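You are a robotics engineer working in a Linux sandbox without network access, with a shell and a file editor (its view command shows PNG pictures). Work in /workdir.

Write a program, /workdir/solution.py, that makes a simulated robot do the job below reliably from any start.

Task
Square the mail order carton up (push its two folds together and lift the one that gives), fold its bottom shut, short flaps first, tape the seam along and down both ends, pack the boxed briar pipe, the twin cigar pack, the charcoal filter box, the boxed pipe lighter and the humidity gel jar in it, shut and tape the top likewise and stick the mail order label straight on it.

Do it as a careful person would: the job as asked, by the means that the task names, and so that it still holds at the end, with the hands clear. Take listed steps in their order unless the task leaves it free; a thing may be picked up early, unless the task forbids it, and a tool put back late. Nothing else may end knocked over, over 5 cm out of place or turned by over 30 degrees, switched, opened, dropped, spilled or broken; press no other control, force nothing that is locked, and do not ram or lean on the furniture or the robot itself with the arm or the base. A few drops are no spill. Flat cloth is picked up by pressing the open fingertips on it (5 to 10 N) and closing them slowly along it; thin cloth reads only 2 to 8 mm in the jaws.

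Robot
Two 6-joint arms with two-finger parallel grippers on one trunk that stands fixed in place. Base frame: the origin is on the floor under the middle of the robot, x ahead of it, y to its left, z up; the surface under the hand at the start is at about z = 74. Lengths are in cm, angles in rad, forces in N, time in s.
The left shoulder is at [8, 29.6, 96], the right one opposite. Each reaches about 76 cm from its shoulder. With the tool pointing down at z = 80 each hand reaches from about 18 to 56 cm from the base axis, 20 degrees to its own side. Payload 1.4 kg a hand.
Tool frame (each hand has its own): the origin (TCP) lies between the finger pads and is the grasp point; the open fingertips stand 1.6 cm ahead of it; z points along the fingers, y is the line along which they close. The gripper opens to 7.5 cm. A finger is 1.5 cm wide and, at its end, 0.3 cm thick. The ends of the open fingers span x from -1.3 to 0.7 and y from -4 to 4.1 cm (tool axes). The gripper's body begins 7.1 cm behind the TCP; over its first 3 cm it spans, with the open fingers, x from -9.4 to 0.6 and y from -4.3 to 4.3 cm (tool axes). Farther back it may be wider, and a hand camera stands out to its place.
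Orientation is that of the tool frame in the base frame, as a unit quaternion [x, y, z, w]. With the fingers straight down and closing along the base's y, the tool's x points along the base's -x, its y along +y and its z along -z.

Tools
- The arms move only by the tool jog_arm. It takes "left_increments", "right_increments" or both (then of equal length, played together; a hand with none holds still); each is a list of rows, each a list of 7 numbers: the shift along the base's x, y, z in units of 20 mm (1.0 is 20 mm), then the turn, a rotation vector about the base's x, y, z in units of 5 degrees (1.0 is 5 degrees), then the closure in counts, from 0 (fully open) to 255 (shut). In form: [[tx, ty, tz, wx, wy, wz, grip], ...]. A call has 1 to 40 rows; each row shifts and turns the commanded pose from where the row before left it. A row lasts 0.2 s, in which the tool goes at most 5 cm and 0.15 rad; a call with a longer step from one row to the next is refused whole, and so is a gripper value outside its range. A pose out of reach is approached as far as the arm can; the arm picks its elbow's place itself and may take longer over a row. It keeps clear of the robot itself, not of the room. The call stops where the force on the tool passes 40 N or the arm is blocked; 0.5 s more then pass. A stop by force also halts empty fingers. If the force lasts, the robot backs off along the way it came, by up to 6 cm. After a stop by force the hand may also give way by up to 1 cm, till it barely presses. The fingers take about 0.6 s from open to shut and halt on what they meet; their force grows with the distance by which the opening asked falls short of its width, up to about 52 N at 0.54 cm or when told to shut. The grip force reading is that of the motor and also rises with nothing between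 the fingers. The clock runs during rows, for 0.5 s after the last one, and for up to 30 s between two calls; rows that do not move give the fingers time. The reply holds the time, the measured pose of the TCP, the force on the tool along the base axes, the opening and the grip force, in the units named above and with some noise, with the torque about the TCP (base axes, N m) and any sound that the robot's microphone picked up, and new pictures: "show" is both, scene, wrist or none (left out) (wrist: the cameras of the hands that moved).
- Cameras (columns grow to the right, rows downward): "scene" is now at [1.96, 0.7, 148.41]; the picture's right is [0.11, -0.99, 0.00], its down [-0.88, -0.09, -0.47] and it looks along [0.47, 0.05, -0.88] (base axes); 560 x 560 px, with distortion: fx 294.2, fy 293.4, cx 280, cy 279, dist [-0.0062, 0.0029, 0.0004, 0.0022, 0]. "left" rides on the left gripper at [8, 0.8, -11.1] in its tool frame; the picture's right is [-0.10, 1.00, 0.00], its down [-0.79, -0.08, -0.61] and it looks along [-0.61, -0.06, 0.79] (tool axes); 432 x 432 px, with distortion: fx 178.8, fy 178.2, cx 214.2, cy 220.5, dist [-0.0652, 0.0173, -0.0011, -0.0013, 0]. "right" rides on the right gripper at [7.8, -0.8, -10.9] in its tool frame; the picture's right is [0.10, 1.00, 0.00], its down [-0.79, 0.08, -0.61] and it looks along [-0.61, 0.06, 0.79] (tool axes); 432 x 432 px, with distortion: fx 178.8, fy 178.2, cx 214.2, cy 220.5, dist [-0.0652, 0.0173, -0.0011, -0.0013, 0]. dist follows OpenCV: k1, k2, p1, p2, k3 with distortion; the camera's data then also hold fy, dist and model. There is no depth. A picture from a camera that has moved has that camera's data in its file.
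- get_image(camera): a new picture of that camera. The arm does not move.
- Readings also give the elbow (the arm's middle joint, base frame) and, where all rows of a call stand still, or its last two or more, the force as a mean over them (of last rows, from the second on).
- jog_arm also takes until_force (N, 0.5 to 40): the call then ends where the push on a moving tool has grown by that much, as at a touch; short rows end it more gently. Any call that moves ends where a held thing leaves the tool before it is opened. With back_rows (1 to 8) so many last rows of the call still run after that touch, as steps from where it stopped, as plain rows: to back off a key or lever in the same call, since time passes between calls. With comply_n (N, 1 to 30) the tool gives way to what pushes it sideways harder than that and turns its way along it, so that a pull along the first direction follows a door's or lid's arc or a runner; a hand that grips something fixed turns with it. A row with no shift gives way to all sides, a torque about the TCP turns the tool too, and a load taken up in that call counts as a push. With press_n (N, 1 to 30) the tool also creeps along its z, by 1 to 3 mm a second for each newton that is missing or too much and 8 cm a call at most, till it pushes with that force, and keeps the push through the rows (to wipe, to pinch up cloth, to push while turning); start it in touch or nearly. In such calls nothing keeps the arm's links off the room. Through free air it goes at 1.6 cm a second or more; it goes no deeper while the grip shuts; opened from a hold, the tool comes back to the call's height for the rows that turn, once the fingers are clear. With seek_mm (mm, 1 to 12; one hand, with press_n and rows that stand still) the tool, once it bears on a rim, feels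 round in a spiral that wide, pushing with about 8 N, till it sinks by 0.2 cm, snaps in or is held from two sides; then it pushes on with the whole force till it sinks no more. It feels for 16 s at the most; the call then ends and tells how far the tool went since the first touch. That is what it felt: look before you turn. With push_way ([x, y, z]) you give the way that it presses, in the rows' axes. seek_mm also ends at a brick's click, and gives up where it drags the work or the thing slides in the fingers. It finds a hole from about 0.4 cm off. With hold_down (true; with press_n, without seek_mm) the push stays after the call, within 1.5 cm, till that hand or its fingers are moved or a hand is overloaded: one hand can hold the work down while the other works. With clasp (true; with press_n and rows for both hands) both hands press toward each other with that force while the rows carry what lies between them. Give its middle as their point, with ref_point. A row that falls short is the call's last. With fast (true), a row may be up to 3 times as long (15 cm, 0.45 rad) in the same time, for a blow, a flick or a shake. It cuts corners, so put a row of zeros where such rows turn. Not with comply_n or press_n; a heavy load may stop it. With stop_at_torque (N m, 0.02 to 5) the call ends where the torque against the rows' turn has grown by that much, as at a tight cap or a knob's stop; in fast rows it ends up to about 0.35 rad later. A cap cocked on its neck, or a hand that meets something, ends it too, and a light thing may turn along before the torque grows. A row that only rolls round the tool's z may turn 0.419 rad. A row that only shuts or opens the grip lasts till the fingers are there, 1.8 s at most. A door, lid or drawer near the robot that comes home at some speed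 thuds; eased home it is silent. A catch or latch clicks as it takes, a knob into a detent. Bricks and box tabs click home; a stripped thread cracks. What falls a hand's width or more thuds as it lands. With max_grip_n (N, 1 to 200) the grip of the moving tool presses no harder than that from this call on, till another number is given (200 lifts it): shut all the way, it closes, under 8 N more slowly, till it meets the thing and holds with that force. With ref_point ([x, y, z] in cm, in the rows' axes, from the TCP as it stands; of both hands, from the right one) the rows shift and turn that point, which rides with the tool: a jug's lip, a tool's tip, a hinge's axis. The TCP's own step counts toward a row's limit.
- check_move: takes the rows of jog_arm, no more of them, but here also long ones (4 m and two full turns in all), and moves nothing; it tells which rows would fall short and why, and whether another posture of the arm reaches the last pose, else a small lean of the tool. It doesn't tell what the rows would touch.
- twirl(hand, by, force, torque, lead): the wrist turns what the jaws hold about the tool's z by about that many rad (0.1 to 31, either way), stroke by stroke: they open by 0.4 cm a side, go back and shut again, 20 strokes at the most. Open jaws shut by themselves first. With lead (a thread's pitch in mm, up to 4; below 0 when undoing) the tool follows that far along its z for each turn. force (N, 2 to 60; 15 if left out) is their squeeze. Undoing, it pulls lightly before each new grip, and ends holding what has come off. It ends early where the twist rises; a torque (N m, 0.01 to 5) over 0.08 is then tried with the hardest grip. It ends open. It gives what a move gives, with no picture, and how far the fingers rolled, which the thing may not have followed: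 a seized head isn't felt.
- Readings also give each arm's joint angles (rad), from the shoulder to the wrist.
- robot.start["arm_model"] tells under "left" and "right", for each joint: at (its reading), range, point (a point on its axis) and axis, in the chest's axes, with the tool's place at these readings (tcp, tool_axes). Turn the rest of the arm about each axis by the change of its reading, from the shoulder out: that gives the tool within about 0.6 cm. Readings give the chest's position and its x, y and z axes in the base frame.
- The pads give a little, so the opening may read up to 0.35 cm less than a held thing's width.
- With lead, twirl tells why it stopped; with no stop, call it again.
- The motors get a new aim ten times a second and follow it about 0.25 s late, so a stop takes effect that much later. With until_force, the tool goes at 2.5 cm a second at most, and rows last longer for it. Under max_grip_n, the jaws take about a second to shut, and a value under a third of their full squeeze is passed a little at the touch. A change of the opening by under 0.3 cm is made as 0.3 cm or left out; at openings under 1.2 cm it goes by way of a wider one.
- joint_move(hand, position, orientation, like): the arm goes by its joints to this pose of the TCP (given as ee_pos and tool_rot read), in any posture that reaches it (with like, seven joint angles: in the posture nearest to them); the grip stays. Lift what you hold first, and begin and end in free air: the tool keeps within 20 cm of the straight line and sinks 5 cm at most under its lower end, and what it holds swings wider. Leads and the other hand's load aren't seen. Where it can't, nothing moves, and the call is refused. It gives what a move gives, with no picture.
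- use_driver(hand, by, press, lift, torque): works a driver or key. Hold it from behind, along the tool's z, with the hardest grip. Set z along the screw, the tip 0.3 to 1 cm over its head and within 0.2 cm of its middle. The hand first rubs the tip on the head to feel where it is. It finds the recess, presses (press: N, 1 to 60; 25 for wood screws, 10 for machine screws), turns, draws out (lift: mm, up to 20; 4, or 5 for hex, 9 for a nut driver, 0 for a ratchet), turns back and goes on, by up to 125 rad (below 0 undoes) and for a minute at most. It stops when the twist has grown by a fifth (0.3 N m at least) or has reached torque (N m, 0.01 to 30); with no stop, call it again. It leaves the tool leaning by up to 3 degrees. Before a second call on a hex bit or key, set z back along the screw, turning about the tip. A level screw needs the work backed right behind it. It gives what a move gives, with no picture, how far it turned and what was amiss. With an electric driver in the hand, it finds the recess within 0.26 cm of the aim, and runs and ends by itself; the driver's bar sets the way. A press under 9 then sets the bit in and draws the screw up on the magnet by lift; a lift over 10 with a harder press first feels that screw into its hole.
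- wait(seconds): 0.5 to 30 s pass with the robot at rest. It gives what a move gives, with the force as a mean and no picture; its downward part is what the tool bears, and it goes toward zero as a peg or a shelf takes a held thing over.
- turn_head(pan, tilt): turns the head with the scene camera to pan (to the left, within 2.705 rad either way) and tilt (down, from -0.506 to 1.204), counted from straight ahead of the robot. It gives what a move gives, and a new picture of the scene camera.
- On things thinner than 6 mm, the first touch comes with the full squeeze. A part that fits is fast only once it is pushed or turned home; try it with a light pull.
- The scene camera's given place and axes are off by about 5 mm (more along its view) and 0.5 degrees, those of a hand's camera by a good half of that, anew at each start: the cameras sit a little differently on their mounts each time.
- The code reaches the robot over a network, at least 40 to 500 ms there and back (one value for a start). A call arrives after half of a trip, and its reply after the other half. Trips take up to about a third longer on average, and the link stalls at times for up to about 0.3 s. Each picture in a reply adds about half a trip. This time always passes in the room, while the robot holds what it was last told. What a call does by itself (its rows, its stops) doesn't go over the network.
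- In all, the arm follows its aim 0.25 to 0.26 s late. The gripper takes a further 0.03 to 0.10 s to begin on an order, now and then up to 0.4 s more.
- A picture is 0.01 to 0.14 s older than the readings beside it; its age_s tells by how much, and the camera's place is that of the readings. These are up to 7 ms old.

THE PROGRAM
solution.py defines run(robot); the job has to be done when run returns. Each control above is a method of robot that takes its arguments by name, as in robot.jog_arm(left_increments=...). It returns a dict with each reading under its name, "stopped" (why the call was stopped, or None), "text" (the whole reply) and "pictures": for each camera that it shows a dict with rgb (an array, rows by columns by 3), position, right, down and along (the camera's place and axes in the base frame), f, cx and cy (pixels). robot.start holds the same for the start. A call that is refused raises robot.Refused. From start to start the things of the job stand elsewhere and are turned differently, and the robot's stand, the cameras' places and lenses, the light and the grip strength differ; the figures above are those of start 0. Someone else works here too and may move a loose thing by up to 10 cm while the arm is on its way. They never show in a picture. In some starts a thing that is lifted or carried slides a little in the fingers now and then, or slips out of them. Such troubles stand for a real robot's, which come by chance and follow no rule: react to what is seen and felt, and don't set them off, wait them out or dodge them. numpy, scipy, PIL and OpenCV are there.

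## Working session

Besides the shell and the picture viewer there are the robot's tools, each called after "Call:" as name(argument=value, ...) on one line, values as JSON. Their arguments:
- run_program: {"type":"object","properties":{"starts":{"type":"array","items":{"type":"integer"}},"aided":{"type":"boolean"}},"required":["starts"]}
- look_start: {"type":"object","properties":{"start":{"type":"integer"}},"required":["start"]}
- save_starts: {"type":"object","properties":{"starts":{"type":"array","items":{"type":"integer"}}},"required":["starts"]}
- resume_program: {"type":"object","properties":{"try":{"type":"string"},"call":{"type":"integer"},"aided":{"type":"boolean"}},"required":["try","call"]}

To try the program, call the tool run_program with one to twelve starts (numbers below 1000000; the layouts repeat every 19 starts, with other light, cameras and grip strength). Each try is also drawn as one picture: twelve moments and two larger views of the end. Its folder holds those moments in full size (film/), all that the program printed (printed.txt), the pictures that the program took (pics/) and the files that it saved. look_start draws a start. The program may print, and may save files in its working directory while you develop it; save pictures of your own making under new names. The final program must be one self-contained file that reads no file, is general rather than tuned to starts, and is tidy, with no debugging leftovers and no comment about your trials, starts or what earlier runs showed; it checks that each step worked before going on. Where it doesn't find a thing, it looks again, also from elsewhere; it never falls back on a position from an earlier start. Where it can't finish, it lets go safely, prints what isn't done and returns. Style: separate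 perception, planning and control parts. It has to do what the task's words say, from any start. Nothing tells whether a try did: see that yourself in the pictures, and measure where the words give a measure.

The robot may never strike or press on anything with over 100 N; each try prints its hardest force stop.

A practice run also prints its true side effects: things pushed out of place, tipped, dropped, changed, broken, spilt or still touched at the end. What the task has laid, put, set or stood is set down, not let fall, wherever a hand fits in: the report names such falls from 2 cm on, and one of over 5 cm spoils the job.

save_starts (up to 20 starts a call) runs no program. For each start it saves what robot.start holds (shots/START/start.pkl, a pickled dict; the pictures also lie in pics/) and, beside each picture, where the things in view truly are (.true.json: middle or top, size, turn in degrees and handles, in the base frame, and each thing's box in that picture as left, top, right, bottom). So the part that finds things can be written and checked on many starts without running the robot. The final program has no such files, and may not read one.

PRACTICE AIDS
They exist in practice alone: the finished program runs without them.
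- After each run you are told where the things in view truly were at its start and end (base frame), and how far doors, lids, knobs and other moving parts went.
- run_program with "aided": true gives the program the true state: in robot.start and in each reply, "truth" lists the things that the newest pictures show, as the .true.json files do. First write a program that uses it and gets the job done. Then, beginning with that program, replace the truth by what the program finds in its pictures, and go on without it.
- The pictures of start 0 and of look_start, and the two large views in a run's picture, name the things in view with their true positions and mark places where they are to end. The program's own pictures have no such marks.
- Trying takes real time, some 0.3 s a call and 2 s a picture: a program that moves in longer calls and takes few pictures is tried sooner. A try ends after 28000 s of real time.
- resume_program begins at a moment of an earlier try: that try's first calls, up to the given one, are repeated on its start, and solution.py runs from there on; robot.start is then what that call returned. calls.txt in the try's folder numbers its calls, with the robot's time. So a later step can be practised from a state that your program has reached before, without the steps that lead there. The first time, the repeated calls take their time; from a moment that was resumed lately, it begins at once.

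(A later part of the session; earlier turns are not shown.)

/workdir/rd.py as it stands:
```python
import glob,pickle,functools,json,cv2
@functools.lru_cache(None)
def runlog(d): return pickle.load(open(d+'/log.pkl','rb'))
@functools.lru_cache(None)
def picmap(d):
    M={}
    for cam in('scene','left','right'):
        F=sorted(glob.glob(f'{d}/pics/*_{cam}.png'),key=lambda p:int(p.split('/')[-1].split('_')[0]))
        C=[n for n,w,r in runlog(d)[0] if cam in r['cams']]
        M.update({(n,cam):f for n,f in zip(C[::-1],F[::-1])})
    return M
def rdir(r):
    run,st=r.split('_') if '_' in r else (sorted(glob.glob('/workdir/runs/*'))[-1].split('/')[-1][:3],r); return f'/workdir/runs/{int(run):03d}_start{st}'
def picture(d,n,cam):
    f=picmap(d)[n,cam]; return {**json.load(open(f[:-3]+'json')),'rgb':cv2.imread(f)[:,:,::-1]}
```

```bash
cd /workdir && ls && wc -l src/*.py && cat src/25_things.py
```

```text
__pycache__
body.pkl
calq.pkl
cam.py
dev.py
devrun.py
dry.py
dry.txt
dv.py
e.py
ed.py
end.sh
fitgun.py
fitk.py
from.sh
hand.py
idf.py
idf2.py
idf3.py
kin.py
kv.py
lay.py
lg.sh
lib.py
m.py
mk.sh
mont.py
o.sh
ov.py
pics
pr.sh
probe.pkl
rd.py
rp.py
runs
s10.py
s11.py
s12.py
s13.py
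s14.py
s2.py
s3.py
s4.py
s5.py
s6.py
s7.py
s8.py
s9.py
scenes.pkl
search1.py
shots
solution.py
solution_087.py
src
src_069
src_072
src_077
src_086
src_087
src_091
start0
t.py
t1.py
t2.py
t3.py
t4.py
t5.py
t6.py
t7.py
t8.py
t9.py
tc.py
tc2.py
tc3.pkl
tc3.py
tcal.py
tch.py
tconf.py
tcost.py
tdraw.py
tdry.py
tf.py
tfind.py
tg.py
tg2.py
tg3.py
tgap.py
tl.py
tlay.py
tmv.py
tp.py
tp.sh
tplan.py
tq.py
tr.py
tready.py
tshot.py
tstage.py
tsurv.py
tv.py
tw.py
twhy.py
v
worlds.pkl
wr.pkl
wr.py
   156 src/10_geometry.py
   168 src/15_arm.py
   244 src/20_vision.py
   191 src/25_things.py
    76 src/30_calibration.py
   179 src/35_world.py
   195 src/40_planning.py
   338 src/45_gestures.py
   263 src/50_layout.py
   241 src/60_control.py
   244 src/70_skills.py
   441 src/80_job.py
  2736 total
# ======================================================================================
# Perception: the things of the job
# ======================================================================================

LENGTH, WIDTH, WALL, FLAP, BOARD = 25.0, 17.0, 10.1, 8.6, 0.35
TABLE_SIZE, TABLE_RIM = np.array([70.0, 130.0]), 1.4
LABEL_LENGTH, LABEL_WIDTH, FEEDER_HEIGHT = 11.4, 7.6, 7.5
PLATE = corners((-20, 15), (-42, 42), (87.5, 89))
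TRUNK = [corners((-20, 16.5), (-43, 43), (70, 90)), corners((-7, -0.3), (-3.5, 3.5), (90, 150)),
         corners((1, 11), (25, 35), (90, 98)), corners((1, 11), (-35, -25), (90, 98))]
TABLE_TOP = corners(*[(-half, half) for half in TABLE_SIZE / 2 - TABLE_RIM], (0,))
LABEL = corners((-LABEL_LENGTH / 2, LABEL_LENGTH / 2), (-LABEL_WIDTH / 2, LABEL_WIDTH / 2), (0,))
PIPE, CIGARS, FILTERS, LIGHTER, JAR = GOODS = "pipe box", "cigar pack", "filter box", "lighter box", "gel jar"
FLAT, GUN, FEEDER, LEAFLET = "flat carton", "tape gun", "label feeder", "leaflet"


def tube_solids(shear=90.0, upper=(0, 0, 0, 0), lower=(0, 0, 0, 0)):
    """The carton's boards about its middle, the tube along z and the long walls along y.

    The flaps' bends are listed for the near, right, far and left wall.
    """
    skew = WIDTH / 2 * np.array([sind(shear), -cosd(shear), 0])
    folds = [LENGTH / 2 * a * Y + b * skew for a, b in ((1, -1), (-1, -1), (-1, 1), (1, 1))]
    solids = []
    for k in range(4):
        start, end = folds[k], folds[(k + 1) % 4]
        along, length = unit(end - start), norm(end - start)
        out = np.array([along[1], -along[0], 0])
        solids.append(start + corners((0, length), (0, BOARD), (-WALL / 2, WALL / 2)) @ [along, out, Z])
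        for up, bend in ((Z, upper[k]), (-Z, lower[k])):
            hinge = start + BOARD / 2 * out + (WALL / 2 - 0.4 * (k % 2)) * up
            axes = [along, cosd(bend) * out + sind(bend) * up, cosd(bend) * up - sind(bend) * out]
            solids.append(hinge + corners((0.3, length - 0.3), (-BOARD / 2, BOARD / 2), (0, FLAP)) @ axes)
    return solids


def lying_solids(shear, upper=(0, 0, 0, 0), lower=(0, 0, 0, 0)):
    """The carton lying on its near wall, about that wall's middle, its upper flaps toward -x."""
    lift = np.array([0, -WIDTH / 2 * cosd(shear), BOARD + WIDTH / 2 * sind(shear)])
    return [solid @ rot_y(-90).T + lift for solid in tube_solids(shear, upper, lower)]


def on_flat_carton(flat, ahead, left, yaw=0.0):
    """A place on top of the flat carton, which thins toward its left fold."""
    return flat.sub(ahead, left, yaw, np.interp(left, (LENGTH / 2 - WIDTH, LENGTH / 2), (1.3, 0.7)))


def probes(xs, ys, zs, gap=1.0):
    """Points on a box's top, and pairs of points round it of which one shows what is beside it."""
    def spread(span, inset):
        return np.linspace(span[0] + inset, span[1] - inset, 5)

    ring = [(x, y) for x in spread(xs, gap) for y in (ys[0] - gap, ys[1] + gap)]
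    ring += [(x, y) for y in spread(ys, gap) for x in (xs[0] - gap, xs[1] + gap)]
    return (corners(spread(xs, gap / 2), spread(ys, gap / 2), zs[1:]),
            np.array([[(x, y, z) for z in zs] for x, y in ring]))


@dataclass
class Shape:
    """How a thing looks: solids of one colour, its bounds and the probes that find it."""
    colour: str
    solids: list
    bounds: list
    inside: np.ndarray
    outside: np.ndarray
    period: float = 360.0
    step: float = 1.0

    @property
    def size(self):
        return np.ptp(np.vstack(self.bounds), axis=0)

    @classmethod
    def box(cls, colour, length, width, height, **changes):
        spans = (-length / 2, length / 2), (-width / 2, width / 2), (0, height)
        return replace(cls(colour, [corners(*spans)], [corners(*spans)], *probes(*spans), 180.0), **changes)

    @classmethod
    def flat_carton(cls):
        spans = (-13.6, 13.6), (-LENGTH / 2 - WIDTH, LENGTH / 2), (0, 1.2)
        sheets = list(np.reshape(lying_solids(2.2), (4, -1, 3)))
        return cls("card", sheets, [corners(*spans)], *probes(*spans, gap=2.0), 180.0, 2.0)

    @classmethod
    def gun(cls):
        handle = (-15.3, -3.6), (-2.65, -0.65), (1.4, 4.4)
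        bounds = [corners(*handle), corners((-1.8, 9), (-4.5, 6.3), (0, 5.8)), corners((9, 15.4), (-6.3, -2), (0, 5.8))]
        inside, outside = probes(*handle, gap=1.4)
        return cls("gun", [cylinder(3.6, 0.9, 5.4, (0.5, 5.3)), corners(*handle)], bounds,
                   np.vstack([inside, cylinder(3.6, 0.9, 4.6, (5.3,))]),
                   np.vstack([outside, cylinder(3.6, 0.9, 6.6, (0, 5.3)).reshape(-1, 2, 3)]))

    @classmethod
    def feeder(cls):
        """About the middle of the label, which hangs over the feeder's front."""
        body = (-2.3, 8.5), (-5.8, 5.8), (0, FEEDER_HEIGHT)
        margins = np.vstack([corners((0, 2, 4, 6), (-4.8, 4.8), body[2][1:]), corners((7,), (-4, 0, 4), body[2][1:])])
        paper = corners((-1, 1, 3, 4.8), (-3, 0, 3), body[2][1:] * 2).reshape(-1, 2, 3)
        return cls("dark", [corners(*body)], [corners((-5.7, 8.5), (-6, 6), body[2])], margins,
                   np.vstack([paper, probes(*body, gap=1.5)[1]]), 180.0)

    @classmethod
    def leaflet(cls):
        """It leans back and shows three rows of brown drawings."""
        drawings = [(23, y) for y in (15.5, 5.2, -5.2, -15.5)] + [(14, y) for y in (15.3, 5, -5)] + [(6.5, 10), (6.5, -10)]
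        blanks = [(up, y) for up in (23, 14) for y in (10.3, 0, -10.3)] + [(14, -15.5), (6, 0), (6, 18), (6, -18)]
        blanks += [(19, y) for y in (15.5, 5.2, -5.2, -15.5)] + [(10, 12), (10, -12), (0.5, 10), (0.5, -10)]

        def on_face(spots):
            return np.array([[(up * sind(25) - 9.6, y + aside, up * cosd(25)) for aside in (-1, 1)] for up, y in spots])

        sheet = corners((0, 6), (-21, 21), (0, 29.5)) @ rot_y(25).T - 9.6 * X
        return cls("cream", [sheet[:4]], [sheet], on_face(drawings).reshape(-1, 3), on_face(blanks), 45.0)


SHAPES = {
    FLAT: Shape.flat_carton(),
    GUN: Shape.gun(),
    FEEDER: Shape.feeder(),
    PIPE: Shape.box("green", 14.0, 4.8, 3.8),
    JAR: Shape.box("yellow", 4.9, 4.9, 3.9, solids=[cylinder(0, 0, 2.45, (2.9, 3.9))], period=10.0),
    FILTERS: Shape.box("blue", 7.0, 4.5, 3.5),
    LIGHTER: Shape.box("red", 6.5, 4.2, 2.8),
    LEAFLET: Shape.leaflet(),
    CIGARS: Shape.box("ivory", 14.0, 4.4, 2.6),
}


def outline_terms(view, name, place):
    terms = [(view, place.put(SHAPES[name].solids), SHAPES[name].colour)]
    return terms + [(view, place.put([LABEL + FEEDER_HEIGHT * Z]), "white")] * (name == FEEDER)


def find_table(view):
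    """The table by its white top and its thin wooden rim."""
    def boxed(image, grow):
        return cv2.boxFilter(image, -1, tuple(int(size) + grow for size in TABLE_SIZE[::-1]), normalize=False,
                             borderType=cv2.BORDER_CONSTANT)

    xs, ys = np.meshgrid(np.arange(-20, 125.0), np.arange(-125, 125.0), indexing="ij")
    guesses = []
    for yaw in np.arange(-60, 60, 1.5):
        points = np.stack([xs, ys, 0 * xs + TABLE_Z], -1) @ rot_z(yaw).T
        pixels = view.project(points)
        wood, white = (view.sample(view.mask(colour) * (1 - view.hidden), pixels) for colour in ("cream", "white"))
        rim = cv2.morphologyEx(wood, cv2.MORPH_TOPHAT, np.ones((5, 5))) * cv2.dilate(white, np.ones((5, 5)))
        scores = boxed(rim, 3) - boxed(rim, -5) + 0.03 * boxed(white, -3)
        guesses.append((scores.max(), *points.reshape(-1, 3)[scores.argmax(), :2], yaw))
    fit = fit_outlines(lambda values: [(view, Place(*values).put([TABLE_TOP]), "white")], (*max(guesses)[1:], TABLE_Z), (3, 3, 3, 1))
    return Place(*fit.values[:3]) if fit.support > 0.35 else None


def find_thing(view, name, table, known=(), near=None):
    """The rough place of a thing. Searches the table, or the surroundings of `near`, but not what the known solids cover."""
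    shape = SHAPES[name]
    free = 1 - view.without(known).hidden
    evidence = (2 * view.mask(shape.colour) - 1) * free - 0.3 * (1 - free)
    spots, = table.put([corners(*(np.arange(-half, half, shape.step) for half in TABLE_SIZE / 2 - 2), (0,))])
    if near is not None:
        spots = spots[norm(spots - near.at()) < 16] + (near.z - TABLE_Z) * Z

    def seen(points, yaw):
        places = spots[:, None] + points.reshape(-1, 3) @ rot_z(yaw).T
        return view.sample(evidence, view.project(places), -0.3).reshape(len(spots), *points.shape[:-1])

    spots = spots[np.argsort(-seen(shape.inside, table.yaw).mean(1))[:400]]
    yaws = table.yaw + np.arange(-shape.period / 2, shape.period / 2, 7.5)
    scores = np.array([seen(shape.inside, yaw).mean(1) - seen(shape.outside, yaw).min(2).mean(1) for yaw in yaws]) / 2
    turned, spot = np.unravel_index(scores.argmax(), scores.shape)
    return Place(*spots[spot, :2], yaws[turned], spots[spot, 2]) if scores.max() > 0.35 else None


def fit_thing(views, name, guess, others):
    """The place of a thing that lies within about 2 cm of the guess, among other boxes. A small box may lie crosswise."""
    def model(values):
        return [term for view in views for term in outline_terms(view, name, Place(*values, guess.z))]

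    shape = SHAPES[name]
    views = [view.without_clutter(others, guess.put(shape.bounds), shape.colour) for view in views]
    widest = min(2 * view.focal[0] / norm(view.position - guess.at()) for view in views)
    reaches = [reach for reach in (18, 13, 9) if reach < widest] + [6, 4, 3, 2, 2]
    fit = fit_outlines(model, [*guess], (2, 2, 15), reaches)
    if name in (FILTERS, LIGHTER):
        crosswise = fit_outlines(model, [*guess.sub(yaw=90)], (2, 2, 15), reaches)
        fit = crosswise if crosswise.support > fit.support + 0.05 else fit
    place = Place(*fit.values, guess.z)
    coloured = name in (FLAT, *GOODS) and any(view.share(shape.colour, *place.put([shape.inside])) > 0.85 for view in views)
    return place if fit.support > (0.2 if coloured else 0.45) and fit.spread[:2].max() < 0.6 else None
```

```bash
cd /workdir && cat src/20_vision.py && cat src/35_world.py
```

```text
# ======================================================================================
# Perception: pictures and outline fitting
# ======================================================================================

# Ranges of hue, saturation and brightness, with the table's white as 1.
COLOURS = {
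    "card": ((18, 48), (0.27, 1), (0.06, 9)),
    "red": ((-20, 14), (0.42, 1), (0.07, 9)),
    "gun": ((-20, 44), (0.5, 1), (0.15, 9)),
    "yellow": ((41, 66), (0.52, 1), (0.35, 9)),
    "green": ((68, 160), (0.25, 1), (0.06, 9)),
    "blue": ((205, 240), (0.15, 1), (0.12, 9)),
    "cream": ((-20, 62), (0.06, 0.6), (0.3, 9)),
    "ivory": ((-20, 62), (0.065, 0.31), (0.3, 9)),
    "print": ((-20, 25), (0.12, 1), (0.15, 9)),
    "dark": ((-60, 300), (0, 0.55), (0, 0.58)),
    "white": ((-60, 300), (0, 0.2), (0.58, 9)),
}

LETTERED = "red", "green", "blue", "yellow", "ivory"


class View:
    """A picture, balanced to the white of the room, with the camera that took it."""

    def __init__(self, picture):
        self.position = np.array(picture["position"], float)
        self.axes = frame(np.array(picture["along"], float), np.array(picture["right"], float))
        self.focal = np.array([picture["f"], picture.get("fy", picture["f"])], float)
        self.centre = np.array([picture["cx"], picture["cy"]], float)
        self.distortion = np.array(picture.get("dist", np.zeros(5)), float)
        rgb = np.asarray(picture["rgb"], np.float32)
        self.rgb = (rgb / self.white_of(rgb)).astype(np.float32)
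        self.bleached = (rgb.max(-1) > 252) & (self.rgb.mean(-1) > 1)
        self.light = self.rgb ** 2.2
        self.hsv = cv2.cvtColor(cv2.GaussianBlur(self.rgb, (0, 0), 0.6), cv2.COLOR_RGB2HSV)
        self.hidden = np.zeros(rgb.shape[:2], np.float32)
        self.masks = {}

    @staticmethod
    def white_of(rgb):
        pixels = rgb[::3, ::3].reshape(-1, 3) + 1
        level = pixels.mean(1)
        tint = np.log(pixels / level[:, None])
        bright = (level > np.percentile(level, 60)) & (pixels.max(1) < 255)
        cast = ZERO
        for radius in (0.25, 0.1, 0.05):
            near = bright & (norm(tint - cast) < radius)
            cast = np.median(tint[near], 0) if near.any() else cast
        return np.exp(cast + (0.012, 0, -0.012)) * np.percentile(level, 92)

    def seen_from(self, position, axes):
        other = copy.copy(self)
        other.position, other.axes = position, axes
        return other

    def brush(self, radius):
        """A square of pixels that reaches about so far on the table."""
        return np.ones((2 * int(radius * self.focal[0] / max(self.position[2] - TABLE_Z, 15)) + 1,) * 2)

    def mask(self, colour):
        """Where a colour shows. Round its red print, ivory may be bleached by the light."""
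        if colour not in self.masks:
            hue = (self.hsv[..., 0] + 60) % 360 - 60
            inside = np.ones_like(hue)
            for values, (low, high) in zip((hue, self.hsv[..., 1], self.hsv[..., 2]), COLOURS[colour]):
                inside *= (values >= low) & (values <= high)
            if colour == "ivory":
                inside = np.maximum(inside, self.bleached * cv2.dilate(self.mask("print"), self.brush(1.7)))
            self.masks[colour] = cv2.morphologyEx(inside, cv2.MORPH_CLOSE, self.brush(0.45 * (colour in LETTERED)))
        return self.masks[colour]

    def project(self, points):
        """Pixels of points; those far out of the field of view land outside the picture."""
        local = (points - self.position) @ self.axes
        depth = np.maximum(local[..., 2], 0.5 * norm(local[..., :2]) + 1e-6)
        x, y = local[..., 0] / depth, local[..., 1] / depth
        k1, k2, p1, p2, k3 = self.distortion
        r = x * x + y * y
        gain = 1 + r * (k1 + r * (k2 + r * k3))
        bent = np.stack([x * gain + 2 * p1 * x * y + p2 * (r + 2 * x * x),
                         y * gain + 2 * p2 * x * y + p1 * (r + 2 * y * y)], -1)
        return bent * self.focal + self.centre

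    def on_level(self, pixels, z):
        """Where the rays through pixels meet the height z."""
        flat = (np.asarray(pixels, float).reshape(-1, 1, 2) - self.centre) / self.focal
        flat = cv2.undistortPoints(flat, np.eye(3), self.distortion).reshape(-1, 2)
        rays = np.c_[flat, np.ones(len(flat))] @ self.axes.T
        return self.position + rays * (z - self.position[2]) / np.minimum(rays[:, 2:], -1e-3)

    @staticmethod
    def sample(image, pixels, outside=0.0):
        grid = np.asarray(pixels, np.float32)
        values = cv2.remap(image, grid.reshape(len(grid), -1, 2), None, cv2.INTER_LINEAR,
                           borderMode=cv2.BORDER_CONSTANT, borderValue=outside)
        return values.reshape(grid.shape[:-1] + image.shape[2:])

    def silhouette(self, solids, border=0):
        image = np.zeros_like(self.hidden)
        for solid in solids:
            cv2.fillConvexPoly(image, cv2.convexHull(np.int32(8 * self.project(solid))), 1, shift=3)
        return cv2.dilate(image, np.ones((2 * border + 1,) * 2))

    def without(self, solids, border=0):
        """The view with all that lies behind the solids marked as hidden."""
        other = copy.copy(self)
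        other.hidden = np.maximum(self.hidden, self.silhouette(solids, border))
        return other

    def without_clutter(self, boxes, thing, colour):
        """Hides the boxes that stand before a thing, and of those behind it what has its colour."""
        rays = np.linspace(self.position, np.vstack(thing), 70)[:-2]
        other = self.without([box for box in boxes if gaps(rays, [box]).min() < 1 and box[:, 2].max() > TABLE_Z + 2])
        alike = self.silhouette(boxes) * self.mask(colour) * (1 - self.silhouette(thing, 2))
        other.hidden = np.maximum(other.hidden, cv2.dilate(alike, np.ones((5, 5))))
        return other

    def without_balls(self, centres, radii):
        rays = centres - self.position
        front = (rays @ self.axes[:, 2] > 1) & (norm(rays) > 1.3 * radii)
        ring = cylinder(0, 0, 1, (0,))[::2]
        return self.without([self.position + ray + radius * ring @ frame(ray, self.axes[:, 0]).T
                             for ray, radius in zip(rays[front], radii[front])], 2)

    def visible(self, pixels):
        return self.sample(self.hidden, pixels, outside=1.0) < 0.01

    def share(self, colour, points):
        """The share of the visible points that show a colour; NaN if few are visible."""
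        pixels = self.project(points)
        seen = self.visible(pixels)
        return float(self.sample(self.mask(colour), pixels)[seen].mean()) if seen.mean() > 0.3 else np.nan


class Outline:
    """Points on the silhouette of convex solids, matched to the edges of a colour in a view."""

    def __init__(self, view, solids, colour, reach):
        self.first, self.second, self.part = self.trace(view, solids)
        self.count = 0
        self.normals = self.targets = np.zeros((0, 2))
        if len(self.part):
            self.match(view, solids, colour, reach)

    @staticmethod
    def trace(view, solids):
        def flatten(points):
            rays = points - view.position
            return rays[:, :2] / np.maximum(-rays[:, 2:], 0.5)

        vertices = np.vstack(solids)
        flat = flatten(vertices)
        first, second, part, hulls, offset = [], [], [], [], 0
        for solid in solids:
            hull = offset + cv2.convexHull(flat[offset:offset + len(solid)].astype(np.float32),
                                           returnPoints=False)[:, 0]
            offset += len(solid)
            hulls.append(flat[hull])
            for i, j in zip(hull, np.roll(hull, -1)):
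                length = norm(vertices[i] - vertices[j])
                count = int(np.clip(length / 0.8 + 0.5, 0, 60))
                first += [i] * count
                second += [j] * count
                part += list((np.arange(count) + 0.5) / max(count, 1))
        first, second, part = np.array(first, int), np.array(second, int), np.array(part)[:, None]
        along = flat[second] - flat[first] + 1e-9
        beside = flatten(vertices[first] * (1 - part) + vertices[second] * part)
        free = np.ones(len(part), bool)
        for step in (0.004, 0.02):
            probes = beside + step * unit(along[:, ::-1] * (1, -1))
            for hull in hulls[:len(hulls) * (len(hulls) > 1)]:
                edges, rays = np.roll(hull, -1, 0) - hull, probes[:, None] - hull
                free &= ~(edges[:, 0] * rays[..., 1] > edges[:, 1] * rays[..., 0]).all(1)
        return first[free], second[free], part[free]

    def pixels(self, view, solids, shift=0.0):
        vertices, part = np.vstack(solids), self.part + shift
        return view.project(vertices[self.first] * (1 - part) + vertices[self.second] * part)

    def match(self, view, solids, colour, reach):
        pixels = self.pixels(view, solids)
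        along = unit(self.pixels(view, solids, 1e-3) - pixels + 1e-12)
        normals = along[:, ::-1] * (-1, 1)
        steps = np.arange(-reach - 3, reach + 3.1, 0.5)
        lines = pixels[:, None] + steps[:, None] * normals[:, None]
        shades = sum(view.sample(view.light, lines + k * along[:, None]) for k in (-1, 0, 1)) / 3
        inside, seen = view.sample(view.mask(colour), lines), view.visible(lines)

        def at(values, k):
            return values[:, 6 + k:len(steps) - 6 + k]

        def slope(k):
            return norm(at(shades, k + 1) + at(shades, k + 2) - at(shades, k - 1) - at(shades, k - 2))

        before, peak, after = slope(-1), slope(0), slope(1)
        border = np.maximum(at(inside, -3), at(inside, -5)) * (1 - at(inside, 5))
        score = np.sqrt(peak) * (border > 0.5) * (peak >= before) * (peak >= after)
        score *= at(seen, -5) * at(seen, 5) * np.exp(-0.5 * (steps[6:-6] / reach) ** 2)
        best = np.arange(len(pixels)), score.argmax(1)
        fine = 0.25 * (after - before)[best] / ((2 * peak - after - before)[best] + 1e-6)
        found = score[best] > 0.3
        self.count = int(view.visible(pixels).sum())
        self.targets = (pixels + (steps[6:-6][best[1]] + fine)[:, None] * normals)[found]
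        self.normals = normals[found]
        self.first, self.second, self.part = self.first[found], self.second[found], self.part[found]

    def misses(self, view, solids):
        return ((self.pixels(view, solids) - self.targets) * self.normals).sum(1)


@dataclass
class Fit:
    values: np.ndarray
    support: float
    spread: np.ndarray


def fit_outlines(model, guess, doubt, reaches=(12, 8, 5, 3, 2, 2), prior=None):
    """Fits the values of model(values) -> [(view, solids, colour)] to the views' edges.

    The fit's support is the share of the visible outline that lies on an edge.
    """
    values, doubt = np.array(guess, float), np.array(doubt, float)
    prior = values.copy() if prior is None else prior
    for reach in reaches:
        outlines = [Outline(*term, reach) for term in model(values)]

        def misses(trial):
            return np.concatenate([line.misses(*term[:2]) for line, term in zip(outlines, model(trial))])

        miss = misses(values)
        slopes = np.stack([(misses(values + step) - miss) / 1e-3 for step in 1e-3 * np.diag(doubt)], 1)
        change, scale = np.zeros(len(values)), max(0.25 * reach, 0.5)
        for widen in (3, 2, 1.5, 1, 1):
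            weights = 1 / (1 + ((miss + slopes @ change) / (scale * widen)) ** 2) ** 2 / (2 * scale) ** 2
            normal = slopes.T @ (slopes * weights[:, None]) + np.eye(len(values))
            change = -np.linalg.solve(normal, slopes.T @ (weights * miss) + (values - prior) / doubt)
        values += change * doubt
    hits = (np.abs(misses(values)) < 1.2).sum()
    return Fit(values, hits / max(sum(line.count for line in outlines), 12),
               np.sqrt(np.diag(np.linalg.inv(normal))) * doubt)


# ======================================================================================
# Perception: keeping track of the carton and the other things
# ======================================================================================

@dataclass
class Carton:
    """The opened carton. It stands or lies; `upper` are the flaps that point up or to the robot."""
    place: Place
    lying: bool = False
    shear: float = 90.0
    upper: tuple = (0, 0, 0, 0)
    lower: tuple = (0, 0, 0, 0)

    @property
    def height(self):
        return WALL + (FLAP if self.lower[1] < 45 else BOARD / 2)

    @property
    def rim(self):
        """The frame at the height of the upper hinges, in the middle of the carton once it is square."""
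        return self.place.sub(WIDTH / 2 * (sind(self.shear) - 1), -WIDTH / 2 * cosd(self.shear), up=self.height)

    @property
    def solids(self):
        if self.lying:
            return self.place.put(lying_solids(self.shear, self.upper, self.lower))
        return self.place.sub(up=self.height - WALL / 2).put(tube_solids(self.shear, self.upper, self.lower))

    def but(self, **changes):
        return replace(self, **changes)

    def under(self, place):
        """The carton that stands with its rim's frame over a place."""
        return self.but(place=place.sub(WIDTH / 2 * (1 - sind(self.shear)), WIDTH / 2 * cosd(self.shear)), lying=False)


def fit_carton(views, guess, loose):
    """Fits place and bends to the outline; `loose` is how far (degrees) the shear may be off."""
    def carton(values):
        sway = values[8] * np.array([1, 0, -1, 0])
        return guess.but(place=Place(*values[:3]), shear=values[3], upper=tuple(values[4:8]),
                         lower=tuple(guess.lower + sway))

    bends = [0.5 if bend > 87 else 6 for bend in guess.upper]
    fit = fit_outlines(lambda values: [(view, carton(values).solids, "card") for view in views],
                       [*guess.place, guess.shear, *guess.upper, 0], [2, 2, 6, loose, *bends, 3], (14, 10, 7, 5, 3, 2, 2))
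    return fit.support, carton(fit.values)


def overlay_carton(view, guess, loose, table):
    """Shifts, turns and shears the guess until its silhouette covers the most card."""
    room = view.silhouette(table.put([np.vstack([TABLE_TOP, TABLE_TOP + 25 * Z])]))
    evidence = cv2.pyrDown((2 * view.mask("card") * room - 1) * (1 - view.hidden))
    middle = guess.place.at(up=guess.height / 2)
    pixel = view.project(middle)
    reach = int(7 * view.focal[0] / norm(middle - view.position))
    trials = []
    for turned, shear in itertools.product(range(-30, 31, 6), np.arange(-(loose // 5), loose // 5 + 1) * 10):
        trial = guess.but(place=guess.place.sub(yaw=turned), shear=max(guess.shear + shear, 3))
        scores = cv2.matchTemplate(np.pad(evidence, reach), cv2.pyrDown(view.silhouette(trial.solids)), cv2.TM_CCORR)
        _, score, _, spot = cv2.minMaxLoc(scores)
        x, y, _ = view.on_level(pixel + 2 * (np.array(spot) - reach), middle[2])[0]
        trials.append((score, trial.but(place=Place(x, y, trial.place.yaw))))
    return max(trials, key=lambda trial: trial[0])[1]


class World:
    """Where the table, the carton and the other things were last seen."""

    def __init__(self):
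        self.errors = {"scene": np.zeros(6), LEFT: np.zeros(15), RIGHT: np.zeros(15)}
        self.table = None
        self.carton = None
        self.places = {}

    @property
    def boards(self):
        return self.carton.solids if self.carton else []

    def solids(self, but=()):
        solids = [solid for name, place in self.places.items() if name not in but for solid in place.put(SHAPES[name].solids)]
        return solids + self.boards

    def bounds(self, but=()):
        return [box for name, place in self.places.items() if name not in but for box in place.put(SHAPES[name].bounds)]

    @staticmethod
    def with_rest(name, place):
        """A thing, and the flat carton if the place is on that."""
        return (name, FLAT) if place and place.z > TABLE_Z else (name,)

    def fit(self, views, name, guess):
        return fit_thing(views, name, guess, self.bounds(self.with_rest(name, guess)) + self.boards)

    def obstacles(self, but=(), carton=False):
        """The loose things, the robot's trunk and whatever may stand beyond the table's edges."""
        depth, width = TABLE_SIZE / 2 + 10
        walls = [corners((depth, depth + 30), (-width, width), (-74, 100))]
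        walls += [corners((10 - depth, depth), (side * width, side * (width + 30)), (-74, 100)) for side in (1, -1)]
        return self.bounds(but) + self.table.put(walls) + TRUNK + self.boards * carton

    def room_on_table(self, points):
        return (TABLE_SIZE / 2 - np.abs(self.table.local(points)[..., :2])).min(-1)

    def survey(self, scene, names):
        """Looks for things in the scene camera's view and tells which were not found."""
        self.table = self.table or find_table(scene)
        if self.table is None:
            return list(names)
        missing = []
        for name in names:
            areas = [self.places[name], None] if name in self.places else [None]
            if name in GOODS and FLAT in self.places:
                areas += [on_flat_carton(self.places[FLAT], 0, left) for left in (2, -18)]
            for near in areas:
                place = find_thing(scene, name, self.table, self.solids(but=self.with_rest(name, near)), near)
                if place and name != LEAFLET:
                    place = self.fit([scene], name, place)
                if place:
                    self.places[name] = place
                    break
            else:
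                missing.append(name)
        return missing

    def confirm(self, views, name):
        """Refines the place of a thing and tells whether it still lies there. For a good, the hand's view comes first."""
        for some in [views] * (name not in GOODS) + [[view] for view in views[::-1]]:
            place = self.fit(some, name, self.places[name])
            if place:
                self.places[name] = place
                return True
        return False

    def follow_carton(self, views, loose=1.0, guesses=()):
        """Refines the carton's place and shape, also from other guesses, and tells whether it was found."""
        def unobstructed(view):
            clutter = view.silhouette(self.bounds(), 1) * (1 - view.silhouette(self.carton.solids, 2))
            other = copy.copy(view)
            other.hidden = np.maximum(view.hidden, clutter * cv2.dilate(view.mask("card"), np.ones((3, 3))))
            return other

        views, guesses = [unobstructed(view) for view in views], (self.carton, *guesses)
        fits = [fit_carton(views, guess, loose) for guess in guesses]
        if len(fits) > 1 or fits[0][0] < 0.75:
            fits += [fit_carton(views, overlay_carton(views[0], guess, loose, self.table), loose) for guess in guesses]
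        support, carton = max(fits, key=lambda fit: fit[0])
        if support > 0.45:
            self.carton = carton
        return support > 0.45


def shows_tape(view, rim):
    """Whether the seam has a stronger colour than the flaps beside it, all along."""
    def saturation(across, along):
        points, = rim.put([corners(across, along + np.array([-0.5, 0, 0.5]), (0.3,))])
        return np.median(view.sample(view.hsv, view.project(points))[:, 1])

    return all(saturation((-1, 0, 1), along) > saturation((-6, -5, 5, 6), along) + 0.06 for along in np.linspace(-10, 10, 9))


def shows_inside(view, name, carton):
    """Whether a patch of a good's colour is seen through the carton's opening."""
    mouth = view.silhouette(carton.rim.put([corners((1 - WIDTH / 2, WIDTH / 2 - 1), (1 - LENGTH / 2, LENGTH / 2 - 1), (FLAP,))]))
    pixels = (view.mask(SHAPES[name].colour) * mouth * (1 - view.hidden)).sum()
    return pixels * (norm(view.position - carton.place.at()) / view.focal[0]) ** 2 > 14


def shows_label(view, place):
    return view.share("white", *place.put([corners(range(-2, 6), range(-3, 4), (0,))])) > 0.4


def fit_label(view, guess):
    """The place of the label on the carton, or None."""
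    fit = fit_outlines(lambda values: [(view, Place(*values, guess.z).put([LABEL]), "white")], [*guess], (2, 2, 15), (6, 4, 3, 2, 2))
    place = Place(*fit.values, guess.z)
    return place if shows_label(view, place) else None
```

```bash
cd /workdir && cat rp.py && cat m.py && cat lg.sh && grep "PRINT\|END" runs/091_start22[67]/out.txt
```

```text
"""replay of perception states"""
import lib,sys
from lib import *
from rd import *
def states(r): return runlog(rdir(r))[1]
def replay(r,call):
    d=rdir(r); n,kind,nv,a,st=[s for s in runlog(d)[1] if s[0]==call][0]; D=pickle.loads(st); H=D.pop('hands')
    for h,x in H.items(): x.arm.shift=x.arm.shoulder-Arm(h).shoulder
    job=Job.__new__(Job); job.__dict__.update(D); b=job.body=Body.__new__(Body); b.hands,b.left,b.right=H,H[LEFT],H[RIGHT]
    L={k:x for k,w,x in runlog(d)[0]}; cams=[(k,L[k]['cams'][0]) for k in range(n-nv+1,n+1)]
    class R:
        def get_image(s,camera): return {'pictures':{camera:picture(d,[k for k,c in cams if c==camera][0],camera)}}
    b.robot=R(); return job,job.look(*[c for k,c in cams[1:]]),a,tru(L[cams[0][0]])
#!/usr/bin/env python3
"""m.py crop scale cols  RUN_START:call[l|r],call.. ...   (crop 'x0,y0,x1,y1' or -)"""
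import sys,glob,cv2,numpy as np
from mont import grid,label
from rd import *
crop=sys.argv[1]; sc=float(sys.argv[2]); ims=[]
last=sorted(glob.glob('/workdir/runs/*'))[-1].split('/')[-1][:3]
for a in sys.argv[4:]:
    r,cs=a.split(':'); run,st=r.split('_') if '_' in r else (last,r); d=f'/workdir/runs/{int(run):03d}_start{st}'
    for c in cs.split(','):
        cam={'l':'left','r':'right'}.get(c[-1],'scene'); c=c.rstrip('lr')
        for n in (range(int(c.split('-')[0]),int(c.split('-')[1])+1) if '-' in c else [int(c)]):
            if (n,cam) not in picmap(d): continue
            im=cv2.imread(picmap(d)[n,cam])
            if crop!='-':
                x0,y0,x1,y1=map(int,crop.split(',')); im=im[y0:y1,x0:x1] if cam=='scene' else cv2.resize(im,(y1-y0,)*2,interpolation=cv2.INTER_AREA) if sc<1.5 else cv2.resize(im,(int((y1-y0)*sc),)*2,interpolation=cv2.INTER_AREA)
            if cam=='scene' or crop=='-' or sc<1.5: im=cv2.resize(im,None,fx=sc,fy=sc,interpolation=cv2.INTER_CUBIC if sc>1 else cv2.INTER_AREA)
            ims.append(label(im[:,:,::-1],f'{st}:{n}{cam[0]}'))
grid(ims,int(sys.argv[3]))
#!/bin/bash
# lg.sh START FROM TO [run]
r=${4:-$(ls /workdir/runs | sort -V | tail -1 | cut -d_ -f1)}
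echo "## $1"; awk -v a=$2 -v b=$3 '$1+0>=a && $1+0<=b' /workdir/runs/${r}_start$1/out.txt | sed 's/; the commanded.*//; s/the arm would meet/meet/; s/ and [0-9.]* rad//; s/err .* > /e/; s/  */ /g' | cut -c1-140
runs/091_start226/out.txt:571 PRINT Trouble: the label is not straight on the carton.
runs/091_start226/out.txt:581 PRINT Trouble: the label is not straight on the carton.
runs/091_start226/out.txt:591 PRINT Trouble: the label is not straight on the carton.
runs/091_start226/out.txt:601 PRINT Trouble: the label is not straight on the carton.
runs/091_start226/out.txt:611 PRINT Trouble: the label is not straight on the carton.
runs/091_start226/out.txt:612 END TROUBLE the label is not straight on the carton
runs/091_start227/out.txt:12 PRINT Trouble: not found: label feeder.
runs/091_start227/out.txt:23 END TROUBLE not found: label feeder
```

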